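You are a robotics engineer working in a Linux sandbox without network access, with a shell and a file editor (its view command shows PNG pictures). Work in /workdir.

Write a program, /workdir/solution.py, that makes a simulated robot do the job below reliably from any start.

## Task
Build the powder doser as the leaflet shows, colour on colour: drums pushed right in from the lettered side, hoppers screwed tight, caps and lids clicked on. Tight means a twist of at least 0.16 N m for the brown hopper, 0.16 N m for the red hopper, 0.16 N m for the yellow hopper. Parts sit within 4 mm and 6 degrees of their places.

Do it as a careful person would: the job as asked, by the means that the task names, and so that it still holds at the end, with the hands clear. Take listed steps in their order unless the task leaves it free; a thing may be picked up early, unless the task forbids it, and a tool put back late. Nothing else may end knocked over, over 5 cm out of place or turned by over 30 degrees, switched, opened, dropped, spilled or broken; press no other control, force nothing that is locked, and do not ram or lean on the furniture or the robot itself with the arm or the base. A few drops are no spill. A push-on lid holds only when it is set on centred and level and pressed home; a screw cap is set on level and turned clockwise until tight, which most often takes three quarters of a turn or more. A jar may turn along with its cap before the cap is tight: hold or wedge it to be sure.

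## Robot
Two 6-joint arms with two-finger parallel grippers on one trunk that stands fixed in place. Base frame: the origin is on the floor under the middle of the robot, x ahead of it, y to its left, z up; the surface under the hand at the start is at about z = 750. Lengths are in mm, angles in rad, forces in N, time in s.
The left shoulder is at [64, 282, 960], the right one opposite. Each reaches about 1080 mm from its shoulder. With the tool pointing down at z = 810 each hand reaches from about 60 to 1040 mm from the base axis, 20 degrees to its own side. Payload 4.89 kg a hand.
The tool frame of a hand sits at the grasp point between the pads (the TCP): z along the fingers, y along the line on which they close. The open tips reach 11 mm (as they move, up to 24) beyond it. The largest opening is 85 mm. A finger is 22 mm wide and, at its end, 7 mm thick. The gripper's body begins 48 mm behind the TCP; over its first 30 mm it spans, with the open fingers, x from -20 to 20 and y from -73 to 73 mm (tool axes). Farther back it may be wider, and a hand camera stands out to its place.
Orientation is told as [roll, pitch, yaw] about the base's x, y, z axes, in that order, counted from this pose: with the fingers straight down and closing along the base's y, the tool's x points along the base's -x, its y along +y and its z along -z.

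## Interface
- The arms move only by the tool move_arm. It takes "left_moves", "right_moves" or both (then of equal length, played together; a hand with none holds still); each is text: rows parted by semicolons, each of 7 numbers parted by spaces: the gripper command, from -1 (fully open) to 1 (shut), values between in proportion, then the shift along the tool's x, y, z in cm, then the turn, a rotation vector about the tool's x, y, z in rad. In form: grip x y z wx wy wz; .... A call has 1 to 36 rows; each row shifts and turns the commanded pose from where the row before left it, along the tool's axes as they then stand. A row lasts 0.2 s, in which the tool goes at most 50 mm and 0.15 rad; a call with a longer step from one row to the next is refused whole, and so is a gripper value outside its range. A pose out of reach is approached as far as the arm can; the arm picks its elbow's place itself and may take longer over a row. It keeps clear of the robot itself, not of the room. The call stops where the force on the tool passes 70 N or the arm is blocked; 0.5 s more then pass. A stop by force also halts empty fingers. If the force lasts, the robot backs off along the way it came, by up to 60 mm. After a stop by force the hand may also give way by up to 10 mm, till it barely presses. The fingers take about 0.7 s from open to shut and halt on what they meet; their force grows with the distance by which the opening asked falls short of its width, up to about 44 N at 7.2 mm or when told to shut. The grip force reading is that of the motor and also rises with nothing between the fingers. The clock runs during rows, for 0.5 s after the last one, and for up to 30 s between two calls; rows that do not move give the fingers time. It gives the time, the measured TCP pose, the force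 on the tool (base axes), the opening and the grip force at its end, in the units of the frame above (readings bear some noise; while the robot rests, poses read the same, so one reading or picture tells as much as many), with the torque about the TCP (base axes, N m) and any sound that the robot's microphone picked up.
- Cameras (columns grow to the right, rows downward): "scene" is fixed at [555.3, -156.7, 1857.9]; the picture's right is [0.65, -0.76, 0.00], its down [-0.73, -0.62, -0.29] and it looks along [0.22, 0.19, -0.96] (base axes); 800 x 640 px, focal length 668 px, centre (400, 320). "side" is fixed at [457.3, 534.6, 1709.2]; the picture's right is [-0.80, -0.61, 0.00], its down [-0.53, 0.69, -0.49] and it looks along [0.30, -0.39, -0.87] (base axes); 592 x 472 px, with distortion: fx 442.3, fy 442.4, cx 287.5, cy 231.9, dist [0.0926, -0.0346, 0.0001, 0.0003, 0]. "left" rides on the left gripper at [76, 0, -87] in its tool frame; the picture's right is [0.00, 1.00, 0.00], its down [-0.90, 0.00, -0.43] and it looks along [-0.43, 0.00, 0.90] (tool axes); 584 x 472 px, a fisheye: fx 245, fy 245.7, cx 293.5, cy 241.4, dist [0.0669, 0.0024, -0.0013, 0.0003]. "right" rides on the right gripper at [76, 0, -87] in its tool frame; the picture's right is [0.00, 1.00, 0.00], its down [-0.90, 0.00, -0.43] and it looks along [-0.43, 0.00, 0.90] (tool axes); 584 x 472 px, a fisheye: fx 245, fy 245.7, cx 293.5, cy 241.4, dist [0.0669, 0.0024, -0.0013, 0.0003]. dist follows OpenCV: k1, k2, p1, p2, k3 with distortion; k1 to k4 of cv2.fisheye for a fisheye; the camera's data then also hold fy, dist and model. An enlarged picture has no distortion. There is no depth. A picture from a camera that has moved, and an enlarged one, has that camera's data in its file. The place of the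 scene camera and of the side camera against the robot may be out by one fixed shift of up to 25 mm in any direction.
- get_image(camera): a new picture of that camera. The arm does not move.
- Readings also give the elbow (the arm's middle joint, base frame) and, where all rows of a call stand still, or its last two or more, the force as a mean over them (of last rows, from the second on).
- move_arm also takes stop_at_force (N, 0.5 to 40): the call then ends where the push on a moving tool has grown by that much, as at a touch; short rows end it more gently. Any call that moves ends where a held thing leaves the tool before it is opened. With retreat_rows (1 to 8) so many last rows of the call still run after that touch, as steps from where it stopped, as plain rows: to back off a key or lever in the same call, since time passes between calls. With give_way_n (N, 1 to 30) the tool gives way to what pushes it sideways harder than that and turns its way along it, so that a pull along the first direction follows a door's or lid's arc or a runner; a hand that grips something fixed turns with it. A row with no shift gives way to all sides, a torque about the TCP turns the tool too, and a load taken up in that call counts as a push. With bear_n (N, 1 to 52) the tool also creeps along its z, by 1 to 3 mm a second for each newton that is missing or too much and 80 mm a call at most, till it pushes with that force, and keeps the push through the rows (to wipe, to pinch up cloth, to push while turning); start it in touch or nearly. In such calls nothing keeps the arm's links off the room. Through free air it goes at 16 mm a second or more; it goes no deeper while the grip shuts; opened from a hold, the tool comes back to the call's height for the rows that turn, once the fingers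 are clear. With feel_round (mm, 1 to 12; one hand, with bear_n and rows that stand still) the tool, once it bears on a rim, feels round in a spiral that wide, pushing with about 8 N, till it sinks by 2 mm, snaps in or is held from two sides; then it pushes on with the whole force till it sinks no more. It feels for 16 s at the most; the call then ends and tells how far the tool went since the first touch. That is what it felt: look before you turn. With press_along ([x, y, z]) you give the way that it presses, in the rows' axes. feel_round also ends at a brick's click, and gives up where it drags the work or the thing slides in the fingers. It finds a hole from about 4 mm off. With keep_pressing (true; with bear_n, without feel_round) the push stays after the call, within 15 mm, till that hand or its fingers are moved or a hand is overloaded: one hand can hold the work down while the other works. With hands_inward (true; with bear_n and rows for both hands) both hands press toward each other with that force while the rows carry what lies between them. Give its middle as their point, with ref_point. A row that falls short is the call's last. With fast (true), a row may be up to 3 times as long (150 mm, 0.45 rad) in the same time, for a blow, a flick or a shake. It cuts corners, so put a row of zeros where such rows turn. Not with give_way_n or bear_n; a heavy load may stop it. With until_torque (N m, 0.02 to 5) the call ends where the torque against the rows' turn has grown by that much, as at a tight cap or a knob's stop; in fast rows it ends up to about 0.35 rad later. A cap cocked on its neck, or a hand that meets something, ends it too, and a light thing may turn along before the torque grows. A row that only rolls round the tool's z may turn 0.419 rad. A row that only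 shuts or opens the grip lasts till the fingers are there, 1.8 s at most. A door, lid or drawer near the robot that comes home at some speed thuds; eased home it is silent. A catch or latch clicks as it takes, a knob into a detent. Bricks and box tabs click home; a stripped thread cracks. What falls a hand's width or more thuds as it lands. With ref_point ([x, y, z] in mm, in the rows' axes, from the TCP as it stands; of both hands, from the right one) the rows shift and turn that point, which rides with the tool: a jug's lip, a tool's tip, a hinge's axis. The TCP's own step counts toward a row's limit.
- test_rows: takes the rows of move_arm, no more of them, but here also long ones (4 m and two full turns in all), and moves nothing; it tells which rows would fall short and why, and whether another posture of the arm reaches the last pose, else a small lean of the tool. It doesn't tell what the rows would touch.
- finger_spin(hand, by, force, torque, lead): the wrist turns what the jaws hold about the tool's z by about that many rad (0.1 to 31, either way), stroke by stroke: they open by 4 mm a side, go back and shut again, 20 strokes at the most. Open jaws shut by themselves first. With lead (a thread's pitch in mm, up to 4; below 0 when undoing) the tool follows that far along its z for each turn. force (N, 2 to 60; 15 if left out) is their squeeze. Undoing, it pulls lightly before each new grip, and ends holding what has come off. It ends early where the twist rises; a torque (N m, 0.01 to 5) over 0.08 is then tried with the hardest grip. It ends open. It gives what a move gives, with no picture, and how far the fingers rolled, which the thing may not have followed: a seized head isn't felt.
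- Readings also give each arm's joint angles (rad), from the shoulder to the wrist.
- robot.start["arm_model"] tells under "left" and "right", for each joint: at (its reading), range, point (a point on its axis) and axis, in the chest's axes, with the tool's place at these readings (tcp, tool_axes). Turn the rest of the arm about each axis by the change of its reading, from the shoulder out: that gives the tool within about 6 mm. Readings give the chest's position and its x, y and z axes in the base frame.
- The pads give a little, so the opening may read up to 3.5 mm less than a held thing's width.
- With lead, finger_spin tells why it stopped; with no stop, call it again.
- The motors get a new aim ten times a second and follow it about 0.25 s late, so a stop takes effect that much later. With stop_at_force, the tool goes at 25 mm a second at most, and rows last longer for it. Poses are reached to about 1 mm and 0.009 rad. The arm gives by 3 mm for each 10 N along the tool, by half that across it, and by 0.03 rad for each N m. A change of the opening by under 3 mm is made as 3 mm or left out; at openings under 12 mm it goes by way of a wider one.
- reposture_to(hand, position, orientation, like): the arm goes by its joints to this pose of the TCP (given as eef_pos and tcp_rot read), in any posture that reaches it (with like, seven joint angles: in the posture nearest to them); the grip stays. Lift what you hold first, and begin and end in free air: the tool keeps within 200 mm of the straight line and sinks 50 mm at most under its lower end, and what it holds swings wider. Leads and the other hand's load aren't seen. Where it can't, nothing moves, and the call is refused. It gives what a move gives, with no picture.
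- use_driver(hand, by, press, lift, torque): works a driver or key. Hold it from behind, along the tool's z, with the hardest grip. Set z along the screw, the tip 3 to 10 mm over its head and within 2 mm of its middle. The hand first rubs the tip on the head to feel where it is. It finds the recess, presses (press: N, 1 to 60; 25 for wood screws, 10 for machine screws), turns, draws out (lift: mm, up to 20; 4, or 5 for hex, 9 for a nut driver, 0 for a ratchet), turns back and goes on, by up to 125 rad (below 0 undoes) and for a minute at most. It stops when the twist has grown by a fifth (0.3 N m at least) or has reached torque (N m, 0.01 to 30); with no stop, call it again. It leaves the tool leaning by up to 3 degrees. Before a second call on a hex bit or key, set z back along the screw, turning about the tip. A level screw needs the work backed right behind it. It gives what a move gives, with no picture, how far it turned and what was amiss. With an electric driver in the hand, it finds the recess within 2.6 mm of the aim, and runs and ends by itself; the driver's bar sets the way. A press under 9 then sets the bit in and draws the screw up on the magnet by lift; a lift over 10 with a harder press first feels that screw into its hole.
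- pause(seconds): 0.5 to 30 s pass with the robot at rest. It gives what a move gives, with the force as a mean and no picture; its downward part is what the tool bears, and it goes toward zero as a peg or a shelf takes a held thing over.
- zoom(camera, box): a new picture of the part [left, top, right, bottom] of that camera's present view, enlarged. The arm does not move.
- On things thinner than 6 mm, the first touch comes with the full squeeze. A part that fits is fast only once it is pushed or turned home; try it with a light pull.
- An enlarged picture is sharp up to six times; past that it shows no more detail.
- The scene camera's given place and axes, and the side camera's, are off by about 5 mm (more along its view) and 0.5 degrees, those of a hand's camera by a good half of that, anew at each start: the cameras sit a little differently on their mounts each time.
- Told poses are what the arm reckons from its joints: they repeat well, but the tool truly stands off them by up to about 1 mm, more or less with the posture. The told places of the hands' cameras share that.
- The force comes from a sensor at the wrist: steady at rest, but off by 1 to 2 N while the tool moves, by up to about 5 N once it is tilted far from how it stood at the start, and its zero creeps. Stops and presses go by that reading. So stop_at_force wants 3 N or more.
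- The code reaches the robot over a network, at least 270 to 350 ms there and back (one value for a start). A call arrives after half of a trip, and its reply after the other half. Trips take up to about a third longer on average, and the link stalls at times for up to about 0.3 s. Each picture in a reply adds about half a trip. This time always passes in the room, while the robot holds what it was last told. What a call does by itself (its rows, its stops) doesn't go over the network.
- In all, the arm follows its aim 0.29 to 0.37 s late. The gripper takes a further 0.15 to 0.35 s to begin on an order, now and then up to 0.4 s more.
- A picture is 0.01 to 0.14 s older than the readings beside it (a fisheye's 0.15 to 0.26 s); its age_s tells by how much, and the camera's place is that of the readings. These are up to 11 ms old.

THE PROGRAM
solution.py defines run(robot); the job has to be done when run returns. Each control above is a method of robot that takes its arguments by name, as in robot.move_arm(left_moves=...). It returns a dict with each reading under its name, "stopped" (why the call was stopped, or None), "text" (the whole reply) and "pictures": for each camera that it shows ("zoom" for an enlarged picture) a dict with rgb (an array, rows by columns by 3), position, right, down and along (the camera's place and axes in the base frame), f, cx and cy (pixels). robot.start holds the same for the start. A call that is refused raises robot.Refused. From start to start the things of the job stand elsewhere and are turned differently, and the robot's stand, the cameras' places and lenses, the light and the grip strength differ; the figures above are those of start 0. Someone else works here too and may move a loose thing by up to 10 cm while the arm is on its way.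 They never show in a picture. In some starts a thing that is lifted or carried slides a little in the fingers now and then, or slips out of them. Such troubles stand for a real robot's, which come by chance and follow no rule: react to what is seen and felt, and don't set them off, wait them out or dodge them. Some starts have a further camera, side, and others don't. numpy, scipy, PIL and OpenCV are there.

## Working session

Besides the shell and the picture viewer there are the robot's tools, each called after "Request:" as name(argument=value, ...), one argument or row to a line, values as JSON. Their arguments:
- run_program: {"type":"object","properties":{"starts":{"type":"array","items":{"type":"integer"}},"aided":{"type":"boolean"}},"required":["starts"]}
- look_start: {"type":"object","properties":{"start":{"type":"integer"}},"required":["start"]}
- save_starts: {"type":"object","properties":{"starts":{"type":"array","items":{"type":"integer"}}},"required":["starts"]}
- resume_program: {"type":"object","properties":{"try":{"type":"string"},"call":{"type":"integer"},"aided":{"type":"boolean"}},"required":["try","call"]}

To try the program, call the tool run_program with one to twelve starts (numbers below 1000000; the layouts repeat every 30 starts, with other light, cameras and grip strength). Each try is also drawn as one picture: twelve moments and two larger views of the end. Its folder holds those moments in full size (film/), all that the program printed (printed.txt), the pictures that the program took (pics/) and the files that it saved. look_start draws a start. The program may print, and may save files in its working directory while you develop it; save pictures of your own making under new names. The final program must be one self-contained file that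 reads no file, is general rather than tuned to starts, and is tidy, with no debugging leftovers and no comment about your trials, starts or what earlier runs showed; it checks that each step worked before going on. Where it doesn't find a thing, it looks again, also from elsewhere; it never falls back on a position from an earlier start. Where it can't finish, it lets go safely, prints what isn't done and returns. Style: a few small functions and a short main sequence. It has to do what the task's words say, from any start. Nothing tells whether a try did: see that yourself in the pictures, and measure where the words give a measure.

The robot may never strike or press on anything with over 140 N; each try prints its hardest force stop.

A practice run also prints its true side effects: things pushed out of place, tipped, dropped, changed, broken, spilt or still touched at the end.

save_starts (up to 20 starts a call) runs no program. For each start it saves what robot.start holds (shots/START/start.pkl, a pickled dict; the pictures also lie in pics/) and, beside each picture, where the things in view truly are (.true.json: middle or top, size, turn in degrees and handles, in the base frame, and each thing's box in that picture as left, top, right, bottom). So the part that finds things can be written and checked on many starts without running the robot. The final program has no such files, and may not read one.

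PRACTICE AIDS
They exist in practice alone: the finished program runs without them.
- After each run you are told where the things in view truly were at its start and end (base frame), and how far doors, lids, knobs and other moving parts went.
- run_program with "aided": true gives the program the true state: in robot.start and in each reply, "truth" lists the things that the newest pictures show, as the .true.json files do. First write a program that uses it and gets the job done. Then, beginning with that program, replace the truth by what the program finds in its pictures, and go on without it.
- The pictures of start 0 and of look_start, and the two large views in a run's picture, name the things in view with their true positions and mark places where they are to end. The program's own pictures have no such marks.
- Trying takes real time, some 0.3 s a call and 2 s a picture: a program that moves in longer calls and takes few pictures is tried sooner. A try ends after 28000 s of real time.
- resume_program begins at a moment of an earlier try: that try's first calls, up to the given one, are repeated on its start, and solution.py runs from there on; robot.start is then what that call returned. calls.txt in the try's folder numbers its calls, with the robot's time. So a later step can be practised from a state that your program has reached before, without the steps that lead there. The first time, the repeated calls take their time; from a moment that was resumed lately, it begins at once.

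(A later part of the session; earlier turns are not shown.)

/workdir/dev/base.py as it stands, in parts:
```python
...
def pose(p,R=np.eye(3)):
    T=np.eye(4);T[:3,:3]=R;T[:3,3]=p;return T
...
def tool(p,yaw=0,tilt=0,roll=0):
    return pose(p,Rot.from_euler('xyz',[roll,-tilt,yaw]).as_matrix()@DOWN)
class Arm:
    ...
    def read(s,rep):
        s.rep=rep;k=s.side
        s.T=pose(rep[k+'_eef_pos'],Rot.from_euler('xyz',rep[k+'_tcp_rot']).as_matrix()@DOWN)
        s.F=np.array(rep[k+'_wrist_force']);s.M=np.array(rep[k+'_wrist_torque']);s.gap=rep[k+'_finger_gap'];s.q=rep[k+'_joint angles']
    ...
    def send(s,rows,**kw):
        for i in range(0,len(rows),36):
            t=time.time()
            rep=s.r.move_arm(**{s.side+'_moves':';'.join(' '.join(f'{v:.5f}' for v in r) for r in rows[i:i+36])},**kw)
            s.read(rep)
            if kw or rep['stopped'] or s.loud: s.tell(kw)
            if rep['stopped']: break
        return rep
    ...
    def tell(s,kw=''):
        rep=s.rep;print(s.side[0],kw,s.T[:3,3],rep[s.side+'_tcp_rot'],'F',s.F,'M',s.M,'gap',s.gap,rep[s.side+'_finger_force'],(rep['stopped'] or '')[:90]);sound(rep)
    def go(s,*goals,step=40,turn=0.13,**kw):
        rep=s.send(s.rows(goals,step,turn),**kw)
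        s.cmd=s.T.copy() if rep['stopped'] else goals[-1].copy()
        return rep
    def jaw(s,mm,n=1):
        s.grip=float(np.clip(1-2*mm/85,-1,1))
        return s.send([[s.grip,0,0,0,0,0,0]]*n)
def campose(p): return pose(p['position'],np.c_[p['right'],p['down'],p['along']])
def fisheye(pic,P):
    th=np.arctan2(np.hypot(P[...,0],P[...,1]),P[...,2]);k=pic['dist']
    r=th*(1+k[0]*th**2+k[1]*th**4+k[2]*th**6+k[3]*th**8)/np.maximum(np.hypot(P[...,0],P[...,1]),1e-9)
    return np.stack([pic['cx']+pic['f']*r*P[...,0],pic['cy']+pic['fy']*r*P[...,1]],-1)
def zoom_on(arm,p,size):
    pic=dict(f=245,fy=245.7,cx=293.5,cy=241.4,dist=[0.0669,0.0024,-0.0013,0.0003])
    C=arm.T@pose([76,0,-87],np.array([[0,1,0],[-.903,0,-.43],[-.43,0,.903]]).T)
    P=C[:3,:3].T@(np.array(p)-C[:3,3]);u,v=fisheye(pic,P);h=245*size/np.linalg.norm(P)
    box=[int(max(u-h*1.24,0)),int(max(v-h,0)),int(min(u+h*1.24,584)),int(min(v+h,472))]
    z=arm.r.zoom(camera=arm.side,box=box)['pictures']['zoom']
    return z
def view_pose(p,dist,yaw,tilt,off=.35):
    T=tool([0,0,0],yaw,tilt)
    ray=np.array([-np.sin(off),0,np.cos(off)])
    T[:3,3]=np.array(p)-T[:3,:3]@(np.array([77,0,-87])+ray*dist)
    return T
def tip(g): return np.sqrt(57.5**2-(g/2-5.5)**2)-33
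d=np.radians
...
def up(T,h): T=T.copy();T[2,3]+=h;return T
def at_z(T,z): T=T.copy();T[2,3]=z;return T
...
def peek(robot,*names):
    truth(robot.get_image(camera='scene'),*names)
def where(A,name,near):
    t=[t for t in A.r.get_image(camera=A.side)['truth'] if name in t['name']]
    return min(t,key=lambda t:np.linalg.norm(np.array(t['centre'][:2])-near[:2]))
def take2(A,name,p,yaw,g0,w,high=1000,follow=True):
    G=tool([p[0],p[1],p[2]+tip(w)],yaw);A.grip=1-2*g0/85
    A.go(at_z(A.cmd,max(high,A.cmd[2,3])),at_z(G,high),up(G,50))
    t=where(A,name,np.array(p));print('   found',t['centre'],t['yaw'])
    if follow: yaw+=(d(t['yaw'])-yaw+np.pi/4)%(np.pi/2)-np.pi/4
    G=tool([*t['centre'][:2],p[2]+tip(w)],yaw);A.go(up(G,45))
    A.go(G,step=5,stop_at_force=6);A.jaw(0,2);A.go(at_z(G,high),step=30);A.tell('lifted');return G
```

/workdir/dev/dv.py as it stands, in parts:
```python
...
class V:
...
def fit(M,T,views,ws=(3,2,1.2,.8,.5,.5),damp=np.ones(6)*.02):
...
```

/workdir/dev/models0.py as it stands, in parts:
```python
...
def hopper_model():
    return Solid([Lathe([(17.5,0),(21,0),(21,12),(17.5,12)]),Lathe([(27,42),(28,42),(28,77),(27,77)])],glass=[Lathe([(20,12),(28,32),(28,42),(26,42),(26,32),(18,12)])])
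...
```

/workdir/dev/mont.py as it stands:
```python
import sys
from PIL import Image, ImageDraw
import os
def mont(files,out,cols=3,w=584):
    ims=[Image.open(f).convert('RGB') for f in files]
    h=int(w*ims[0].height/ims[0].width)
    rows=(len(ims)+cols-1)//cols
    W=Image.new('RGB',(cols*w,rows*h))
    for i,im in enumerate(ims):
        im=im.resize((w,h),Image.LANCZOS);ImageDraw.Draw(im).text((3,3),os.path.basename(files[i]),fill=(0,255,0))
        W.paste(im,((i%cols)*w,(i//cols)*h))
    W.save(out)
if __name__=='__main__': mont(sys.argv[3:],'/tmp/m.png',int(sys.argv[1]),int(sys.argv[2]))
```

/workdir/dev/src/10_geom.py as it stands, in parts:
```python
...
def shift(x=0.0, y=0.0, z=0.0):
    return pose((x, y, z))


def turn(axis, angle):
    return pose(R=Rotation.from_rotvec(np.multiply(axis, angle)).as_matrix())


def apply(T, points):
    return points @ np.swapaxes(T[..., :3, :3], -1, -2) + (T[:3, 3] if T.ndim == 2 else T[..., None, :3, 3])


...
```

Request:
resume_program(
  try="runs/009_start14",
  call=91,
  aided=true,
)

```text
start 14: the program ran to its end; ended at 265 s after 37 calls; force stops 0; side effects: doser bridge is still touched; doser drum brown is still touched; picture: runs/013_start14/film.png
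truly, at the start (base frame, mm): doser plinth middle [695.0, 50.0, 758.0], turned -90.0 degrees; doser bridge middle [819.0, 44.0, 758.0], turned -87.0 degrees; beech upright middle [818.0, 268.0, 813.0], turned -88.0 degrees; beech upright middle [805.0, -165.0, 813.0], turned -90.0 degrees; portion cup middle [618.0, 272.0, 778.0], turned -88.0 degrees; brown valve housing middle [557.0, 160.0, 779.0], turned 74.0 degrees; dosing drum middle [616.0, 357.0, 776.0], turned -88.0 degrees; portion cup middle [525.0, 267.0, 768.0], turned -13.0 degrees; red valve housing middle [587.0, -52.0, 779.0], turned 40.0 degrees; dosing drum middle [574.0, -186.0, 771.0], turned 61.0 degrees; portion cup middle [869.0, -239.0, 768.0], turned -56.0 degrees; yellow valve housing middle [879.0, -320.0, 779.0], turned 29.0 degrees; dosing drum middle [605.0, -295.0, 776.0], turned -90.0 degrees; black locking cap middle [833.0, 360.0, 768.0], turned 143.0 degrees; black locking cap middle [782.0, -263.0, 768.0], turned -58.0 degrees; brown hopper middle [871.0, 460.0, 782.0], turned -20.0 degrees
truly, at the end (base frame, mm): doser plinth middle [695.0, 50.0, 758.0], turned -90.0 degrees; doser bridge middle [697.0, 49.0, 844.0], turned -90.0 degrees; beech upright middle [696.0, 194.0, 810.0], turned -90.0 degrees; beech upright middle [695.0, -96.0, 809.0], turned -90.0 degrees; portion cup middle [696.0, 49.0, 774.0], turned -89.0 degrees; brown valve housing middle [698.0, 134.0, 867.0], turned -90.0 degrees; dosing drum middle [680.0, 134.0, 870.0], turned -89.0 degrees; portion cup middle [694.0, 134.0, 774.0], turned -13.0 degrees; red valve housing middle [587.0, -52.0, 779.0], turned 40.0 degrees; dosing drum middle [574.0, -186.0, 771.0], turned 61.0 degrees; portion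 cup middle [695.0, -35.0, 774.0], turned -56.0 degrees; yellow valve housing middle [879.0, -320.0, 779.0], turned 29.0 degrees; dosing drum middle [605.0, -295.0, 776.0], turned -90.0 degrees; black locking cap middle [697.0, 194.0, 861.0], turned 148.0 degrees; black locking cap middle [695.0, -96.0, 861.0], turned -59.0 degrees; brown hopper middle [871.0, 460.0, 782.0], turned -20.0 degrees
7.6 159.7 798.1] [0.002, 0.0, 1.293] F [ 0.3 -0.2  0.5] M [0.   0.05 0.02] gap 60.5 0.0 
l lifted [ 557.   160.6 1000.2] [0.002, 0.0, 1.293] F [ 0.4  0.2 -0.5] M [-0.04  0.04 -0.02] gap 44.2 34.4 
l {'stop_at_force': 10} [696.6 135.5 900. ] [-0.004, -0.005, -1.567] F [0.  0.5 0.9] M [0.03 0.03 0.01] gap 44.2 34.9 stopped in row 7 (left hand): the force on the tool changed by as much as was asked; the c
   TRUE doser plinth [695.0, 50.0, 758.0] -90.0 0
   TRUE brown valve housing [695.0, 135.0, 866.0] -90.0 0
l {'stop_at_force': 6} [593.  356.  793.3] [-0.002, -0.006, 0.031] F [0.2 0.1 0.5] M [-0.05  0.04  0.  ] gap 45.1 0.1 
l  [593.  355.9 949.8] [-0.002, -0.006, 0.031] F [0.4 0.2 0. ] M [-0.05  0.03 -0.01] gap 25.6 34.5 
r {'stop_at_force': 6} [695.9 -44.5 857.9] [0.0, 0.002, -1.58] F [-0.1  0.   0.3] M [ 0.01 -0.01  0.  ] gap 72.3 0.1 
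r hold [695.9 -44.5 858.2] [0.002, 0.002, -1.576] F [-0.3 -0.5 -0.1] M [ 0.06 -0.02 -0.02] gap 56.0 34.5 
{'name': 'dosing drum', 'centre': [641.0, 134.0, 869.0], 'size': [26.0, 53.0, 26.0], 'yaw': -89.0, 'tilt': 0, 'foot_top_z': [856.0, 882.0]} [618.5 134.5 886.4]
{'name': 'brown valve housing', 'centre': [696.0, 135.0, 866.0], 'size': [44.0, 44.0, 58.0], 'yaw': -90.0, 'tilt': 0, 'foot_top_z': [837.0, 895.0]}
l 0 [624.  134.4 886.4] [0.006, -0.002, -0.002] F [ 0.3  0.1 -0.3] M [-0.03  0.04  0.01] gap 25.6 35.0 
l 4 [628.6 134.5 886.3] [0.006, -0.002, -0.002] F [-0.1  0.4  0.8] M [-0.06  0.02  0.01] gap 25.6 34.7 
l 10 [634.2 134.1 886.1] [0.006, -0.002, -0.002] F [-0.2  0.1  0.5] M [-0.04 -0.04  0.01] gap 25.6 34.8 
l 16 [641.  134.5 886.8] [0.004, -0.002, -0.002] F [0.4 0.1 0. ] M [-0.04  0.04 -0.01] gap 25.6 35.0 
l 22 [645.8 134.4 886.5] [0.006, -0.002, -0.002] F [0.2 0.7 0.1] M [-0.04 -0.01  0.03] gap 25.6 34.9 
l 26 [650.6 134.4 886.5] [0.006, -0.002, -0.002] F [0.1 0.2 0.3] M [-0.01 -0.01 -0.02] gap 25.6 34.9 
l 30 [654.1 134.1 886.3] [0.004, 0.0, -0.002] F [ 0.5  0.4 -0.3] M [-0.07  0.11 -0.02] gap 25.6 34.1 
l 32 [656.1 134.4 886.6] [0.0, 0.002, -0.002] F [-1.9  0.1  0.2] M [-0.03  0.14 -0.04] gap 25.6 34.8 
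l 34 [656.8 134.3 886.6] [0.0, 0.007, -0.004] F [-6.8  0.1  1.1] M [-0.02  0.25 -0.07] gap 25.6 35.2 
   TRUE doser plinth [695.0, 50.0, 758.0] -90.0 0
   TRUE doser bridge [697.0, 49.0, 844.0] -90.0 0
   TRUE brown valve housing [698.0, 134.0, 867.0] -90.0 0
   TRUE dosing drum [680.0, 134.0, 870.0] -89.0 3
   TRUE dosing drum [574.0, -186.0, 771.0] 61.0 12
   TRUE dosing drum [605.0, -295.0, 776.0] -90.0 0
```

```bash
cd /workdir && R=$(ls -d runs/* | tail -1); tail -1 $R/calls.txt; head -12 $R/printed.txt | cut -c1-160; python3 dev/mont.py 2 450 $R/pics/*zoom.png
```

```text
128 265.1 s get_image
## brown valve
   found [557.0, 160.0, 779.0] 74.0
l {'stop_at_force': 6} [557.6 159.7 798.1] [0.002, 0.0, 1.293] F [ 0.3 -0.2  0.5] M [0.   0.05 0.02] gap 60.5 0.0 
l lifted [ 557.   160.6 1000.2] [0.002, 0.0, 1.293] F [ 0.4  0.2 -0.5] M [-0.04  0.04 -0.02] gap 44.2 34.4 
l {'stop_at_force': 10} [696.6 135.5 900. ] [-0.004, -0.005, -1.567] F [0.  0.5 0.9] M [0.03 0.03 0.01] gap 44.2 34.9 stopped in row 7 (left hand): the force on
   TRUE doser plinth [695.0, 50.0, 758.0] -90.0 0
   TRUE brown valve housing [695.0, 135.0, 866.0] -90.0 0
l {'stop_at_force': 6} [593.  356.  793.3] [-0.002, -0.006, 0.031] F [0.2 0.1 0.5] M [-0.05  0.04  0.  ] gap 45.1 0.1 
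l  [593.  355.9 949.8] [-0.002, -0.006, 0.031] F [0.4 0.2 0. ] M [-0.05  0.03 -0.01] gap 25.6 34.5 
r {'stop_at_force': 6} [695.9 -44.5 857.9] [0.0, 0.002, -1.58] F [-0.1  0.   0.3] M [ 0.01 -0.01  0.  ] gap 72.3 0.1 
r hold [695.9 -44.5 858.2] [0.002, 0.002, -1.576] F [-0.3 -0.5 -0.1] M [ 0.06 -0.02 -0.02] gap 56.0 34.5 
{'name': 'dosing drum', 'centre': [641.0, 134.0, 869.0], 'size': [26.0, 53.0, 26.0], 'yaw': -89.0, 'tilt': 0, 'foot_top_z': [856.0, 882.0]} [618.5 134.5 886.4]
```

```bash
cd /workdir
cat > /tmp/e5.py <<'EOF'
def run(robot):
    L=Arm(robot,'left');R=Arm(robot,'right')
    L.jaw(40);L.go(at_z(L.cmd,960));R.jaw(72);R.go(at_z(R.cmd,1000));R.go(tool([520,-300,1050]))
    peek(robot,'brown valve','drum','bridge')
    G=tool([686.5,135,861+tip(62)],d(-90));L.grip=-1
    L.go(at_z(G,960),up(G,30));L.go(G,step=5,stop_at_force=6)
    L.loud=True
    for g in (72,68,65,62,59,0):
        L.jaw(g,2)
    peek(robot,'brown valve','drum','bridge')
    L.jaw(85);L.loud=False;L.go(at_z(G,1000));peek(robot,'brown valve','drum','bridge')
    L.go(view_pose([665,135,869],150,d(90),0.3));L.go(L.cmd);zoom_on(L,[675,135,869],50)
    L.go(tool([800,420,1020]));L.go(L.cmd);zoom_on(L,[871,460,782],70)
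EOF
cat dev/base.py /tmp/e5.py > solution.py
```

```text
(no output)
```

Request:
resume_program(
  try="runs/013_start14",
  call=128,
  aided=true,
)

```text
start 14: the program ran to its end; ended at 313 s after 24 calls; force stops 0; side effects: none; picture: runs/014_start14/film.png
truly, at the start (base frame, mm): doser plinth middle [695.0, 50.0, 758.0], turned -90.0 degrees; doser bridge middle [819.0, 44.0, 758.0], turned -87.0 degrees; beech upright middle [818.0, 268.0, 813.0], turned -88.0 degrees; beech upright middle [805.0, -165.0, 813.0], turned -90.0 degrees; portion cup middle [618.0, 272.0, 778.0], turned -88.0 degrees; brown valve housing middle [557.0, 160.0, 779.0], turned 74.0 degrees; dosing drum middle [616.0, 357.0, 776.0], turned -88.0 degrees; portion cup middle [525.0, 267.0, 768.0], turned -13.0 degrees; red valve housing middle [587.0, -52.0, 779.0], turned 40.0 degrees; dosing drum middle [574.0, -186.0, 771.0], turned 61.0 degrees; portion cup middle [869.0, -239.0, 768.0], turned -56.0 degrees; yellow valve housing middle [879.0, -320.0, 779.0], turned 29.0 degrees; dosing drum middle [605.0, -295.0, 776.0], turned -90.0 degrees; black locking cap middle [833.0, 360.0, 768.0], turned 143.0 degrees; black locking cap middle [782.0, -263.0, 768.0], turned -58.0 degrees; brown hopper middle [871.0, 460.0, 782.0], turned -20.0 degrees
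truly, at the end (base frame, mm): doser plinth middle [695.0, 50.0, 758.0], turned -90.0 degrees; doser bridge middle [696.0, 49.0, 844.0], turned -90.0 degrees; beech upright middle [695.0, 194.0, 809.0], turned -90.0 degrees; beech upright middle [695.0, -95.0, 809.0], turned -90.0 degrees; portion cup middle [696.0, 49.0, 774.0], turned -89.0 degrees; brown valve housing middle [695.0, 134.0, 866.0], turned -90.0 degrees; dosing drum middle [684.0, 134.0, 868.0], turned -90.0 degrees; portion cup middle [694.0, 134.0, 774.0], turned -13.0 degrees; red valve housing middle [587.0, -52.0, 779.0], turned 40.0 degrees; dosing drum middle [574.0, -186.0, 771.0], turned 61.0 degrees; portion cup middle [695.0, -35.0, 774.0], turned -56.0 degrees; yellow valve housing middle [879.0, -320.0, 779.0], turned 29.0 degrees; dosing drum middle [605.0, -295.0, 776.0], turned -90.0 degrees; black locking cap middle [695.0, 194.0, 861.0], turned 148.0 degrees; black locking cap middle [695.0, -95.0, 861.0], turned -59.0 degrees; brown hopper middle [871.0, 460.0, 782.0], turned -20.0 degrees
   TRUE doser bridge [696.0, 49.0, 844.0] -90.0 0
   TRUE brown valve housing [697.0, 134.0, 866.0] -90.0 0
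   TRUE dosing drum [680.0, 134.0, 868.0] -90.0 2
   TRUE dosing drum [574.0, -186.0, 771.0] 61.0 12
   TRUE dosing drum [605.0, -295.0, 776.0] -90.0 0
l {'stop_at_force': 6} [687.4 135.1 880.1] [0.003, 0.0, -1.567] F [ 0.3 -0.1  0.1] M [0.   0.03 0.01] gap 84.8 0.0 
l {} [687.4 135.1 880.1] [0.003, 0.0, -1.567] F [ 0.4 -0.3  0. ] M [0.01 0.05 0.  ] gap 72.0 0.1 
l {} [687.4 135.1 880.1] [0.003, 0.0, -1.567] F [ 0.5 -0.2  0. ] M [0.01 0.07 0.01] gap 67.8 0.1 
l {} [687.4 135.1 880.1] [0.003, 0.0, -1.567] F [ 0.4 -0.3 -0.1] M [0.02 0.05 0.  ] gap 64.6 0.1 
l {} [687.4 135.1 880.1] [0.003, 0.0, -1.569] F [0.5 0.  0.1] M [-0.02  0.02  0.01] gap 62.1 0.1 
l {} [687.5 135.1 880.2] [0.005, 0.0, -1.569] F [ 0.6  0.1 -0.2] M [-0.03 -0.01  0.02] gap 60.2 2.5 
l {} [687.5 135.1 880.4] [0.005, 0.0, -1.569] F [0.3 0.3 0.6] M [-0.01  0.03  0.  ] gap 60.2 34.6 
   TRUE doser bridge [696.0, 49.0, 844.0] -90.0 0
   TRUE brown valve housing [695.0, 134.0, 866.0] -90.0 0
   TRUE dosing drum [684.0, 134.0, 868.0] -90.0 2
   TRUE dosing drum [574.0, -186.0, 771.0] 61.0 12
   TRUE dosing drum [605.0, -295.0, 776.0] -90.0 0
l {} [687.6 135.  879.2] [0.005, 0.0, -1.569] F [0.4 0.1 0.4] M [-0.04  0.05  0.  ] gap 84.8 0.1 
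   TRUE doser bridge [696.0, 49.0, 844.0] -90.0 0
   TRUE brown valve housing [695.0, 134.0, 866.0] -90.0 0
   TRUE dosing drum [684.0, 134.0, 868.0] -90.0 2
   TRUE dosing drum [574.0, -186.0, 771.0] 61.0 12
   TRUE dosing drum [605.0, -295.0, 776.0] -90.0 0
```

```bash
cd /workdir && R=$(ls -d runs/* | tail -1); tail -1 $R/calls.txt; head -8 $R/printed.txt | cut -c1-160; python3 dev/mont.py 2 450 $R/pics/*zoom.png
```

```text
152 313.1 s zoom
   TRUE doser bridge [696.0, 49.0, 844.0] -90.0 0
   TRUE brown valve housing [697.0, 134.0, 866.0] -90.0 0
   TRUE dosing drum [680.0, 134.0, 868.0] -90.0 2
   TRUE dosing drum [574.0, -186.0, 771.0] 61.0 12
   TRUE dosing drum [605.0, -295.0, 776.0] -90.0 0
l {'stop_at_force': 6} [687.4 135.1 880.1] [0.003, 0.0, -1.567] F [ 0.3 -0.1  0.1] M [0.   0.03 0.01] gap 84.8 0.0 
l {} [687.4 135.1 880.1] [0.003, 0.0, -1.567] F [ 0.4 -0.3  0. ] M [0.01 0.05 0.  ] gap 72.0 0.1 
l {} [687.4 135.1 880.1] [0.003, 0.0, -1.567] F [ 0.5 -0.2  0. ] M [0.01 0.07 0.01] gap 67.8 0.1 
```

View /tmp/m.png

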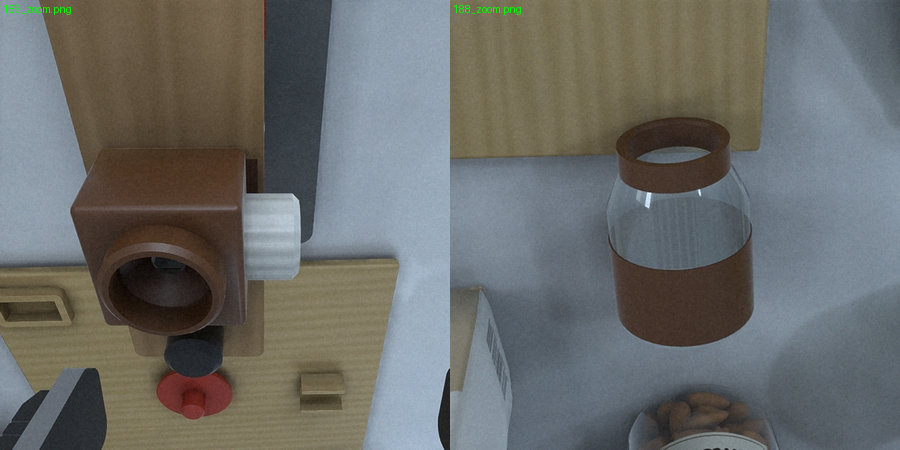

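```bash
cd /workdir
cat > /tmp/f.py <<'EOF'
exec(open('dev/dv.py').read());exec(open('dev/models0.py').read())
v=V('runs/014_start14/pics/188_zoom.png',pickle.load(open('/tmp/mountL.pkl','rb')))
M=hopper_model();best=[]
for yaw in (-.2,-.1,0,.1,.2):
    T=shift(871,460,782)@turn(Z,yaw)@turn(Y,np.radians(96))@shift(z=-39)
    T=fit(M,T,[v],damp=np.array([.02,.02,.02,.02,.02,5]));print(apply(T,np.array([0,0,39.])).round(1),T[:3,2].round(3))
EOF
python3 /tmp/f.py
```

```text
[871.1 459.8 779.9] [ 0.977 -0.182 -0.113]
[871.8 460.2 778.9] [ 0.994 -0.051 -0.101]
[870.2 460.6 779.8] [ 0.993  0.042 -0.114]
[869.5 460.5 781.3] [ 0.988  0.127 -0.088]
[868.7 459.7 782.7] [ 0.981  0.16  -0.111]
```

```bash
cd /workdir && cat > /tmp/e6.py <<'EOF'
def frame(p,z,x):
    z=np.array(z,float);z/=np.linalg.norm(z);x=np.array(x,float);x-=z*(x@z);x/=np.linalg.norm(x);return pose(p,np.c_[x,np.cross(z,x),z])
def run(robot):
    L=Arm(robot,'left');R=Arm(robot,'right')
    L.grip=-1
    H=frame([871,460,782],[.994,.04,-.105],[0,0,1])@pose([0,0,-39])
    g1=frame([5,0,56],[-1,0,0],[0,0,-1])   # tool in hopper frame; hopper x is up
    G=H@g1
    L.go(up(G,150),up(G,60));print(where(L,'hopper',G[:3,3]))
    L.go(G,step=5,stop_at_force=6);L.jaw(0,2);L.go(up(G,150),step=20);L.tell('lift')
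    if L.gap<20: return
    H=frame([500,260,778],[0,1,0],[0,0,1]);G=H@g1
    L.go(at_z(G,950),up(G,10));L.go(up(G,-3),step=2,stop_at_force=4);L.jaw(75);L.go(up(L.cmd,120))
    t=where(L,'hopper',G[:3,3]);print(t);robot.pause(seconds=5);t=where(L,'hopper',G[:3,3]);print(t)
    H=frame([t['centre'][0],t['centre'][1]-39,778],[0,1,0],[0,0,1])
    g2=frame([3,0,60],[-1,0,-1],[1,0,-1]);G=H@g2
    L.go(up(G,120),G@pose([0,0,-60]));L.go(G,step=5,stop_at_force=6);L.jaw(0,2);L.go(up(G,100),step=20);L.tell('lift')
    if L.gap<20: return
    H=frame([500,300,750],[0,0,1],[0,-1,0]);G=H@g2
    L.go(up(G,90),up(G,10));print(where(L,'hopper',G[:3,3]));L.go(up(G,-3),step=2,stop_at_force=4);L.jaw(75);L.go(L.cmd@pose([0,0,-70]));L.go(tool([500,300,960]))
    print(where(L,'hopper',G[:3,3]))
    take2(L,'hopper',[500,300,750+58],0,72,56,high=1040,follow=False)
    G=tool([695.3,134.3,885+58+tip(56)],0)
    L.go(at_z(G,1040),up(G,25));L.go(up(G,14),step=4);print(where(L,'hopper',G[:3,3]),where(L,'brown valve',G[:3,3]))
    zoom_on(L,[695,134,895],50)
    Hh=tool([695.5,-45,838+tip(56)],d(-90));R.grip=1-2*72/85
    R.go(at_z(Hh,1000),up(Hh,30));R.go(Hh,step=5,stop_at_force=6);R.jaw(0,2);R.tell('hold')
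    L.go(up(G,-3),step=2,stop_at_force=5);print(G[:3,3]);print(where(L,'hopper',G[:3,3]))
EOF
cat dev/base.py /tmp/e6.py > solution.py
```

```text
(no output)
```

Request:
resume_program(
  try="runs/014_start14",
  call=151,
  aided=true,
)

```text
start 14: the program ran to its end; ended at 394 s after 39 calls; force stops 0; side effects: doser bridge is still touched; doser hopper brown is still touched; picture: runs/015_start14/film.png
truly, at the start (base frame, mm): doser plinth middle [695.0, 50.0, 758.0], turned -90.0 degrees; doser bridge middle [819.0, 44.0, 758.0], turned -87.0 degrees; beech upright middle [818.0, 268.0, 813.0], turned -88.0 degrees; beech upright middle [805.0, -165.0, 813.0], turned -90.0 degrees; portion cup middle [618.0, 272.0, 778.0], turned -88.0 degrees; brown valve housing middle [557.0, 160.0, 779.0], turned 74.0 degrees; dosing drum middle [616.0, 357.0, 776.0], turned -88.0 degrees; portion cup middle [525.0, 267.0, 768.0], turned -13.0 degrees; red valve housing middle [587.0, -52.0, 779.0], turned 40.0 degrees; dosing drum middle [574.0, -186.0, 771.0], turned 61.0 degrees; portion cup middle [869.0, -239.0, 768.0], turned -56.0 degrees; yellow valve housing middle [879.0, -320.0, 779.0], turned 29.0 degrees; dosing drum middle [605.0, -295.0, 776.0], turned -90.0 degrees; black locking cap middle [833.0, 360.0, 768.0], turned 143.0 degrees; black locking cap middle [782.0, -263.0, 768.0], turned -58.0 degrees; brown hopper middle [871.0, 460.0, 782.0], turned -20.0 degrees
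truly, at the end (base frame, mm): doser plinth middle [695.0, 50.0, 758.0], turned -90.0 degrees; doser bridge middle [695.0, 49.0, 844.0], turned -90.0 degrees; beech upright middle [695.0, 194.0, 809.0], turned -90.0 degrees; beech upright middle [695.0, -95.0, 809.0], turned -90.0 degrees; portion cup middle [696.0, 49.0, 774.0], turned -89.0 degrees; brown valve housing middle [695.0, 134.0, 866.0], turned -91.0 degrees; dosing drum middle [675.0, 135.0, 868.0], turned -92.0 degrees; portion cup middle [694.0, 134.0, 774.0], turned -13.0 degrees; red valve housing middle [587.0, -52.0, 779.0], turned 40.0 degrees; dosing drum middle [574.0, -186.0, 771.0], turned 61.0 degrees; portion cup middle [695.0, -35.0, 774.0], turned -56.0 degrees; yellow valve housing middle [879.0, -320.0, 779.0], turned 29.0 degrees; dosing drum middle [605.0, -295.0, 776.0], turned -90.0 degrees; black locking cap middle [695.0, 194.0, 861.0], turned 148.0 degrees; black locking cap middle [695.0, -95.0, 861.0], turned -59.0 degrees; brown hopper middle [696.0, 134.0, 930.0], turned -89.0 degrees
gap 84.8 0.1 
l lift [888.  460.8 934.1] [0.002, 0.107, 0.04] F [ 0.4  0.3 -0.7] M [-0.06  0.05  0.01] gap 55.7 34.6 
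l {'stop_at_force': 4} [498.6 316.3 783.2] [0.002, 0.0, 1.566] F [-0.2  0.7  0. ] M [-0.1  -0.07  0.01] gap 55.7 34.9 stopped in row 7 (left hand): the force on the tool changed by as much as was asked; the c
{'name': 'brown hopper', 'centre': [500.0, 299.0, 778.0], 'size': [56.0, 56.0, 78.0], 'yaw': 0.0, 'tilt': 90, 'foot_top_z': [749.0, 808.0]}
{'name': 'brown hopper', 'centre': [500.0, 299.0, 778.0], 'size': [56.0, 56.0, 78.0], 'yaw': 0.0, 'tilt': 90, 'foot_top_z': [749.0, 808.0]}
l {'stop_at_force': 6} [500.2 320.4 780.4] [0.002, 0.784, 1.578] F [-0.4  0.1  1.2] M [ 0.1  -0.07  0.05] gap 75.5 0.0 
l lift [500.  320.3 880.9] [0.002, 0.784, 1.578] F [-0.5  0.3  0.4] M [ 0.05 -0.07  0.03] gap 56.0 34.9 
{'name': 'brown hopper', 'centre': [500.0, 299.0, 798.0], 'size': [56.0, 56.0, 78.0], 'yaw': -86.0, 'tilt': 0, 'foot_top_z': [759.0, 837.0]}
l {'stop_at_force': 4} [500.5 296.7 810.3] [-0.002, -0.785, 1.573] F [-0.6 -0.5  0.1] M [ 0.02 -0.1  -0.04] gap 56.0 34.9 stopped in row 7 (left hand): the force on the tool changed by as much as was asked; the c
{'name': 'brown hopper', 'centre': [501.0, 299.0, 789.0], 'size': [56.0, 56.0, 78.0], 'yaw': -87.0, 'tilt': 0, 'foot_top_z': [750.0, 828.0]}
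   found [501.0, 299.0, 789.0] -87.0
l {'stop_at_force': 6} [500.8 298.7 827.8] [-0.002, 0.003, 0.005] F [-0.3  0.4  0.5] M [-0.09 -0.06  0.02] gap 71.7 0.0 
l lifted [ 500.8  299.5 1040.3] [-0.002, 0.005, 0.005] F [-0.3  0.1 -0.3] M [-0.01 -0.05 -0.01] gap 56.0 34.7 
{'name': 'brown hopper', 'centre': [695.0, 134.0, 930.0], 'size': [56.0, 56.0, 78.0], 'yaw': -89.0, 'tilt': 0, 'foot_top_z': [891.0, 969.0]} {'name': 'brown valve housing', 'centre': [695.0, 134.0, 866.0], 'size': [44.0, 44.0, 58.0], 'yaw': -91.0, 'tilt': 0, 'foot_top_z': [837.0, 896.0]}
r {'stop_at_force': 6} [695.  -44.9 857.6] [0.004, 0.002, -1.572] F [0.  0.1 0.4] M [-0.01  0.    0.02] gap 72.3 0.0 
r hold [694.9 -44.9 857.9] [0.004, 0.002, -1.572] F [-0.4 -0.1  0.1] M [ 0.04 -0.03  0.  ] gap 56.0 34.6 
l {'stop_at_force': 5} [696.2 135.  975.5] [-0.002, 0.002, 0.005] F [0.1 0.4 0.6] M [-0.07 -0.01  0.01] gap 55.7 33.9 stopped in row 4 (left hand): the force on the tool changed by as much as was asked; the c
[695.3        134.3        962.91502622]
{'name': 'brown hopper', 'centre': [696.0, 134.0, 930.0], 'size': [56.0, 56.0, 78.0], 'yaw': -89.0, 'tilt': 0, 'foot_top_z': [891.0, 969.0]}
```

```bash
cd /workdir && R=$(ls -d runs/* | tail -1); tail -1 $R/calls.txt; head -9 $R/printed.txt | cut -c1-200
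```

```text
190 394.0 s get_image
{'name': 'brown hopper', 'centre': [871.0, 460.0, 782.0], 'size': [56.0, 56.0, 78.0], 'yaw': -20.0, 'tilt': 96, 'foot_top_z': [749.0, 814.0]}
l {'stop_at_force': 6} [888.  460.2 784.6] [0.0, 0.107, 0.04] F [ 0.2 -0.3  0.5] M [ 0.01 -0.02  0.  ] gap 84.8 0.1 
l lift [888.  460.8 934.1] [0.002, 0.107, 0.04] F [ 0.4  0.3 -0.7] M [-0.06  0.05  0.01] gap 55.7 34.6 
l {'stop_at_force': 4} [498.6 316.3 783.2] [0.002, 0.0, 1.566] F [-0.2  0.7  0. ] M [-0.1  -0.07  0.01] gap 55.7 34.9 stopped in row 7 (left hand): the force on the tool changed by as much as was aske
{'name': 'brown hopper', 'centre': [500.0, 299.0, 778.0], 'size': [56.0, 56.0, 78.0], 'yaw': 0.0, 'tilt': 90, 'foot_top_z': [749.0, 808.0]}
{'name': 'brown hopper', 'centre': [500.0, 299.0, 778.0], 'size': [56.0, 56.0, 78.0], 'yaw': 0.0, 'tilt': 90, 'foot_top_z': [749.0, 808.0]}
l {'stop_at_force': 6} [500.2 320.4 780.4] [0.002, 0.784, 1.578] F [-0.4  0.1  1.2] M [ 0.1  -0.07  0.05] gap 75.5 0.0 
l lift [500.  320.3 880.9] [0.002, 0.784, 1.578] F [-0.5  0.3  0.4] M [ 0.05 -0.07  0.03] gap 56.0 34.9 
{'name': 'brown hopper', 'centre': [500.0, 299.0, 798.0], 'size': [56.0, 56.0, 78.0], 'yaw': -86.0, 'tilt': 0, 'foot_top_z': [759.0, 837.0]}
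```

```bash
cd /workdir && R=runs/015_start14; ls $R/pics | tr '\n' ' '; ls $R/film | tr '\n' ' '; python3 - <<'EOF'
import cv2,glob,numpy as np
fs=sorted(glob.glob('/workdir/runs/015_start14/film/*'))
ims=[]
for f in fs:
    im=cv2.imread(f);c=cv2.resize(im[300:400,420:520],None,fx=2.4,fy=2.4,interpolation=cv2.INTER_CUBIC);cv2.putText(c,f[-8:-4],(3,15),0,.5,(0,255,0));ims.append(c)
cv2.imwrite('/tmp/m.png',np.vstack([np.hstack(ims[i:i+6]) for i in (0,6)]))
EOF
```

```text
193_left.json 193_left.png 202_left.json 202_left.png 204_left.json 204_left.png 211_left.json 211_left.png 216_left.json 216_left.png 218_left.json 218_left.png 226_left.json 226_left.png 227_left.json 227_left.png 228_zoom.json 228_zoom.png 234_left.json 234_left.png 00_265s.png 01_280s.png 02_280s.png 03_296s.png 04_313s.png 05_331s.png 06_331s.png 07_350s.png 08_368s.png 09_389s.png 10_389s.png 11_394s.png 
```

View /tmp/m.png

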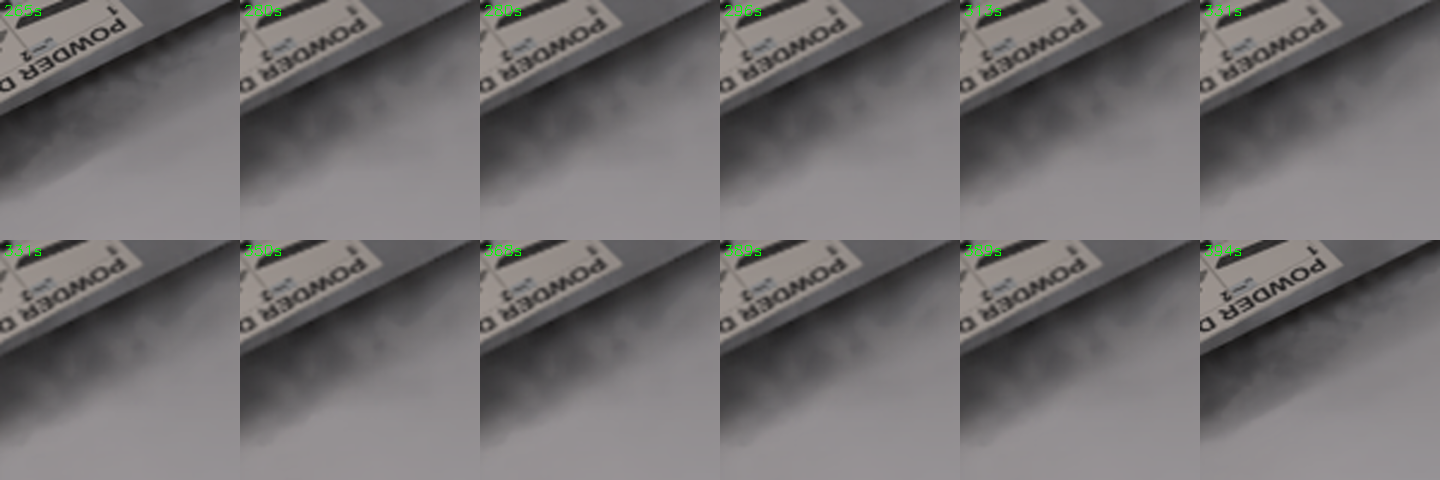

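```bash
cd /workdir && python3 - <<'EOF'
import cv2,glob,numpy as np,json
exec(open('dev/base.py').read())
ims=[]
for f in sorted(glob.glob('runs/015_start14/pics/*_left.png')):
    j=json.load(open(f[:-3]+'json'));C=campose(j);P=C[:3,:3].T@(np.array([675,134,868])-C[:3,3]);u,v=fisheye(j,P)
    im=cv2.imread(f);h=max(12,int(245*45/np.linalg.norm(P)));c=cv2.resize(cv2.getRectSubPix(im,(2*h,2*h),(float(u),float(v))),(200,200),interpolation=cv2.INTER_CUBIC);cv2.putText(c,f[-12:-9]+' %.0f'%j.get('time_s',0),(3,15),0,.5,(0,255,0));ims.append(c)
ims.append(cv2.resize(cv2.imread('runs/015_start14/pics/228_zoom.png'),(200,200)))
cv2.imwrite('/tmp/m.png',np.vstack([np.hstack(ims[i:i+5]) for i in (0,5)]))
EOF
```

```text
(no output)
```

View /tmp/m.png

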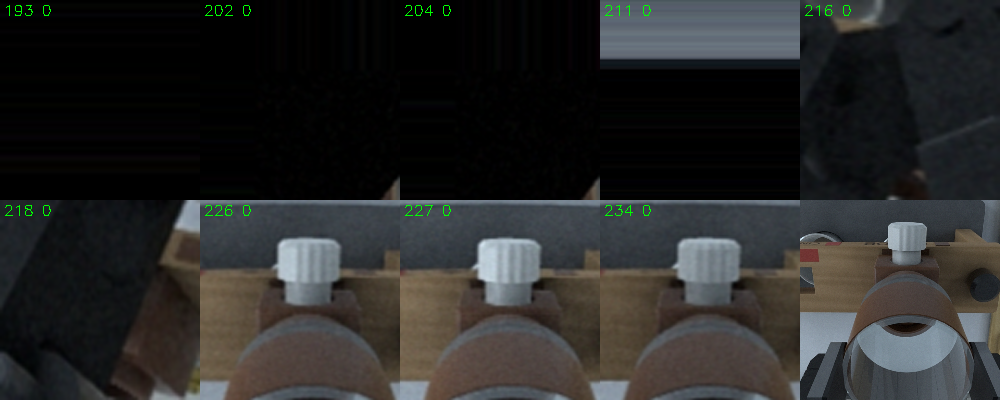

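```bash
cd /workdir && python3 - <<'EOF'
import cv2,glob,numpy as np
fs=sorted(glob.glob('/workdir/runs/015_start14/film/*'))+sorted(glob.glob('/workdir/runs/014_start14/film/*'))[-6:]
ims=[]
for f in fs:
    im=cv2.imread(f);im=cv2.resize(im,(800,640),interpolation=cv2.INTER_CUBIC);c=cv2.resize(im[295:365,430:500],(190,190),interpolation=cv2.INTER_CUBIC);cv2.putText(c,f[-8:-4],(3,15),0,.5,(0,255,0));ims.append(c)
cv2.imwrite('/tmp/m.png',np.vstack([np.hstack(ims[i:i+6]) for i in (0,6,12)]))
EOF
```

```text
(no output)
```

View /tmp/m.png

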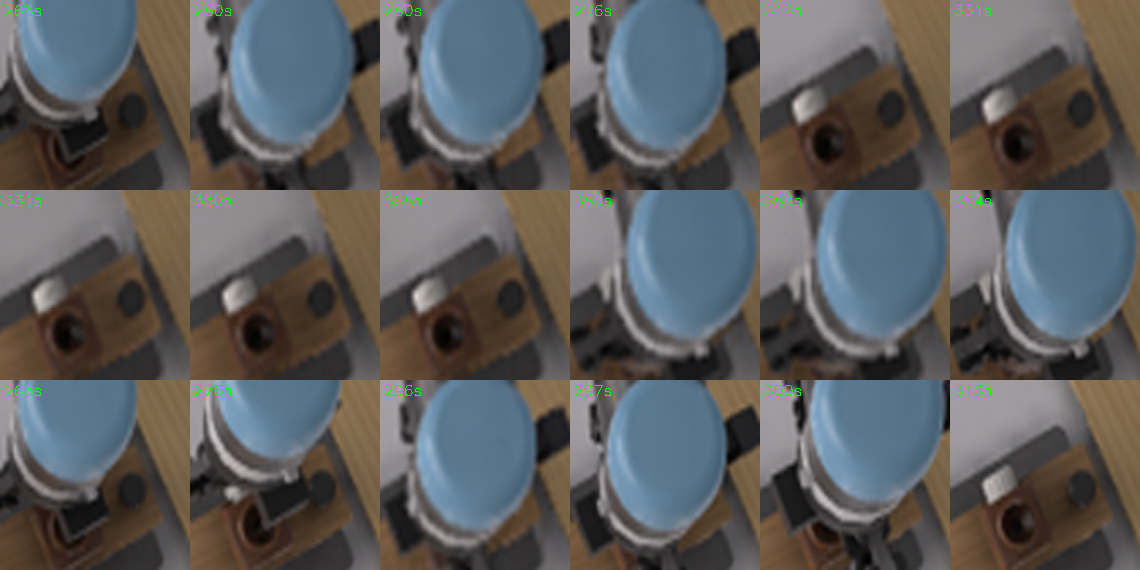

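```bash
cd /workdir
cat > /tmp/e7.py <<'EOF'
def run(robot):
    L=Arm(robot,'left');R=Arm(robot,'right')
    def st():
        t=robot.get_image(camera='left')['truth'];print('   ',[(x['name'][-7:],x['centre'],x['yaw'],x['tilt']) for x in t if x['name'] in('brown hopper','brown valve housing')])
    st()
    def spin(a,**kw):
        n=int(np.ceil(abs(a)/.2));L.send([[L.grip,0,0,0,0,0,a/n]]*n,**kw);L.cmd=L.T.copy()
    for i in range(3):
        spin(.8,bear_n=4,until_torque=.25);st()
    for k in range(2):
        L.jaw(72);L.go(tool(L.T[:3,3],2.4));L.jaw(0,2)
        for i in range(4):
            spin(1.2,bear_n=4,until_torque=.25);st()
            if L.rep['stopped']: return
EOF
cat dev/base.py /tmp/e7.py > solution.py
```

```text
(no output)
```

Request:
resume_program(
  try="runs/015_start14",
  call=190,
  aided=true,
)

```text
start 14: the program ran to its end; ended at 427 s after 29 calls; force stops 0; side effects: doser bridge is still touched; doser hopper brown is still touched; picture: runs/016_start14/film.png
truly, at the start (base frame, mm): doser plinth middle [695.0, 50.0, 758.0], turned -90.0 degrees; doser bridge middle [819.0, 44.0, 758.0], turned -87.0 degrees; beech upright middle [818.0, 268.0, 813.0], turned -88.0 degrees; beech upright middle [805.0, -165.0, 813.0], turned -90.0 degrees; portion cup middle [618.0, 272.0, 778.0], turned -88.0 degrees; brown valve housing middle [557.0, 160.0, 779.0], turned 74.0 degrees; dosing drum middle [616.0, 357.0, 776.0], turned -88.0 degrees; portion cup middle [525.0, 267.0, 768.0], turned -13.0 degrees; red valve housing middle [587.0, -52.0, 779.0], turned 40.0 degrees; dosing drum middle [574.0, -186.0, 771.0], turned 61.0 degrees; portion cup middle [869.0, -239.0, 768.0], turned -56.0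 degrees; yellow valve housing middle [879.0, -320.0, 779.0], turned 29.0 degrees; dosing drum middle [605.0, -295.0, 776.0], turned -90.0 degrees; black locking cap middle [833.0, 360.0, 768.0], turned 143.0 degrees; black locking cap middle [782.0, -263.0, 768.0], turned -58.0 degrees; brown hopper middle [871.0, 460.0, 782.0], turned -20.0 degrees
truly, at the end (base frame, mm): doser plinth middle [695.0, 50.0, 758.0], turned -90.0 degrees; doser bridge middle [695.0, 49.0, 844.0], turned -90.0 degrees; beech upright middle [695.0, 194.0, 809.0], turned -90.0 degrees; beech upright middle [695.0, -96.0, 809.0], turned -90.0 degrees; portion cup middle [696.0, 49.0, 774.0], turned -89.0 degrees; brown valve housing middle [695.0, 134.0, 866.0], turned -91.0 degrees; dosing drum middle [683.0, 134.0, 869.0], turned -91.0 degrees; portion cup middle [694.0, 134.0, 774.0], turned -13.0 degrees; red valve housing middle [587.0, -52.0, 779.0], turned 40.0 degrees; dosing drum middle [574.0, -186.0, 771.0], turned 61.0 degrees; portion cup middle [695.0, -35.0, 774.0], turned -56.0 degrees; yellow valve housing middle [879.0, -320.0, 779.0], turned 29.0 degrees; dosing drum middle [605.0, -295.0, 776.0], turned -90.0 degrees; black locking cap middle [695.0, 194.0, 861.0], turned 148.0 degrees; black locking cap middle [695.0, -96.0, 861.0], turned -59.0 degrees; brown hopper middle [695.0, 133.0, 929.0], turned 133.0 degrees
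 at its end (1 is at the shoulder); short by 0.0 mm and 0.192 rad)']
    [('housing', [695.0, 134.0, 866.0], -91.0, 1), (' hopper', [695.0, 133.0, 929.0], 133.0, 1)]
l {'bear_n': 4, 'until_torque': 0.25} [695.5 133.9 963.3] [-0.007, 0.003, 2.993] F [0.3 1.9 2.6] M [ 0.03 -0.02  0.05] gap 56.3 34.9 
   TEXT ['left hand out of reach, approached as far as the arm can: row 1 (row 1: joint 6 at its end (1 is at the shoulder); short by 0.0 mm and 0.192 rad)']
    [('housing', [695.0, 134.0, 866.0], -91.0, 1), (' hopper', [695.0, 133.0, 929.0], 133.0, 1)]
l {'bear_n': 4, 'until_torque': 0.25} [695.5 133.9 963.3] [-0.005, 0.003, 2.993] F [0.4 1.6 2.9] M [0.07 0.   0.05] gap 56.3 34.4 
   TEXT ['left hand out of reach, approached as far as the arm can: row 1 (row 1: joint 6 at its end (1 is at the shoulder); short by 0.0 mm and 0.192 rad)']
    [('housing', [695.0, 134.0, 866.0], -91.0, 1), (' hopper', [695.0, 133.0, 929.0], 133.0, 1)]
l {'bear_n': 4, 'until_torque': 0.25} [695.6 132.7 962.8] [-0.012, 0.002, 2.993] F [-0.7  2.9  0.3] M [0.1  0.01 0.04] gap 56.3 34.4 
   TEXT ['left hand out of reach, approached as far as the arm can: row 1 (row 1: joint 6 at its end (1 is at the shoulder); short by 0.0 mm and 0.192 rad)']
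    [('housing', [695.0, 134.0, 866.0], -91.0, 1), (' hopper', [695.0, 133.0, 929.0], 133.0, 1)]
l {'bear_n': 4, 'until_torque': 0.25} [695.7 132.6 962.8] [-0.014, 0.002, 2.993] F [-0.5  3.3  0.5] M [ 0.13 -0.01  0.05] gap 56.3 34.4 
   TEXT ['left hand out of reach, approached as far as the arm can: row 1 (row 1: joint 6 at its end (1 is at the shoulder); short by 0.0 mm and 0.192 rad)']
    [('housing', [695.0, 134.0, 866.0], -91.0, 1), (' hopper', [695.0, 133.0, 929.0], 133.0, 1)]
l {'bear_n': 4, 'until_torque': 0.25} [695.7 132.6 962.8] [-0.014, 0.003, 2.993] F [-0.3  3.4  0.4] M [ 0.11 -0.01  0.05] gap 56.3 34.4 
   TEXT ['left hand out of reach, approached as far as the arm can: row 1 (row 1: joint 6 at its end (1 is at the shoulder); short by 0.0 mm and 0.192 rad)']
    [('housing', [695.0, 134.0, 866.0], -91.0, 1), (' hopper', [695.0, 133.0, 929.0], 133.0, 1)]
l {'bear_n': 4, 'until_torque': 0.25} [695.7 132.6 962.7] [-0.014, 0.003, 2.993] F [0.  3.4 0.5] M [0.12 0.02 0.06] gap 56.3 34.4 
   TEXT ['left hand out of reach, approached as far as the arm can: row 1 (row 1: joint 6 at its end (1 is at the shoulder); short by 0.0 mm and 0.192 rad)']
    [('housing', [695.0, 134.0, 866.0], -91.0, 1), (' hopper', [695.0, 133.0, 929.0], 133.0, 1)]
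```

```bash
cd /workdir && R=$(ls -d runs/* | tail -1); tail -1 $R/calls.txt; head -7 $R/printed.txt | cut -c1-200
```

```text
219 427.1 s get_image
    [('housing', [695.0, 135.0, 866.0], -90.0, 1), (' hopper', [695.0, 134.0, 930.0], -89.0, 1)]
l {'bear_n': 4, 'until_torque': 0.25} [695.7 135.3 965.6] [-0.012, 0.0, -0.803] F [-2.8 -1.   4.5] M [-0.27  0.29  0.06] gap 55.7 33.7 
    [('housing', [696.0, 135.0, 866.0], -91.0, 1), (' hopper', [695.0, 135.0, 929.0], -136.0, 1)]
l {'bear_n': 4, 'until_torque': 0.25} [695.6 135.4 965.1] [-0.014, -0.001, -1.597] F [-2.3  0.4  3.2] M [-0.1   0.27  0.05] gap 55.7 33.9 
    [('housing', [696.0, 135.0, 866.0], -91.0, 0), (' hopper', [695.0, 135.0, 929.0], 179.0, 0)]
l {'bear_n': 4, 'until_torque': 0.25} [695.8 135.4 964.7] [-0.014, -0.002, -2.396] F [-2.6  0.6  3.2] M [0.07 0.22 0.03] gap 55.7 33.6 
    [('housing', [696.0, 135.0, 866.0], -92.0, 1), (' hopper', [696.0, 136.0, 929.0], 133.0, 1)]
```

```bash
cd /workdir && cat > /tmp/e7.py <<'EOF'
def run(robot):
    L=Arm(robot,'left');R=Arm(robot,'right')
    def st():
        t=robot.get_image(camera='left')['truth'];print('   ',[(x['name'][-7:],x['centre'],x['yaw'],x['tilt']) for x in t if x['name'] in('brown hopper','brown valve housing')])
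    L.tell();st()
    for i in range(3):
        L.read(robot.finger_spin(hand='left',by=3.0 if i==0 else 9,force=30,torque=.25,lead=3));L.tell('spin');print(L.rep['time_s']);st()
        if 'twist' in L.rep['text'] or 'tight' in L.rep['text']: break
    L.cmd=L.T.copy();L.jaw(0,2);L.tell()
    for i in range(6):
        L.send([[1,0,0,0,0,0,.02]]*2);L.tell()
        if abs(L.M[2])>.45: break
    st()
EOF
cat dev/base.py /tmp/e7.py > solution.py
```

```text
(no output)
```

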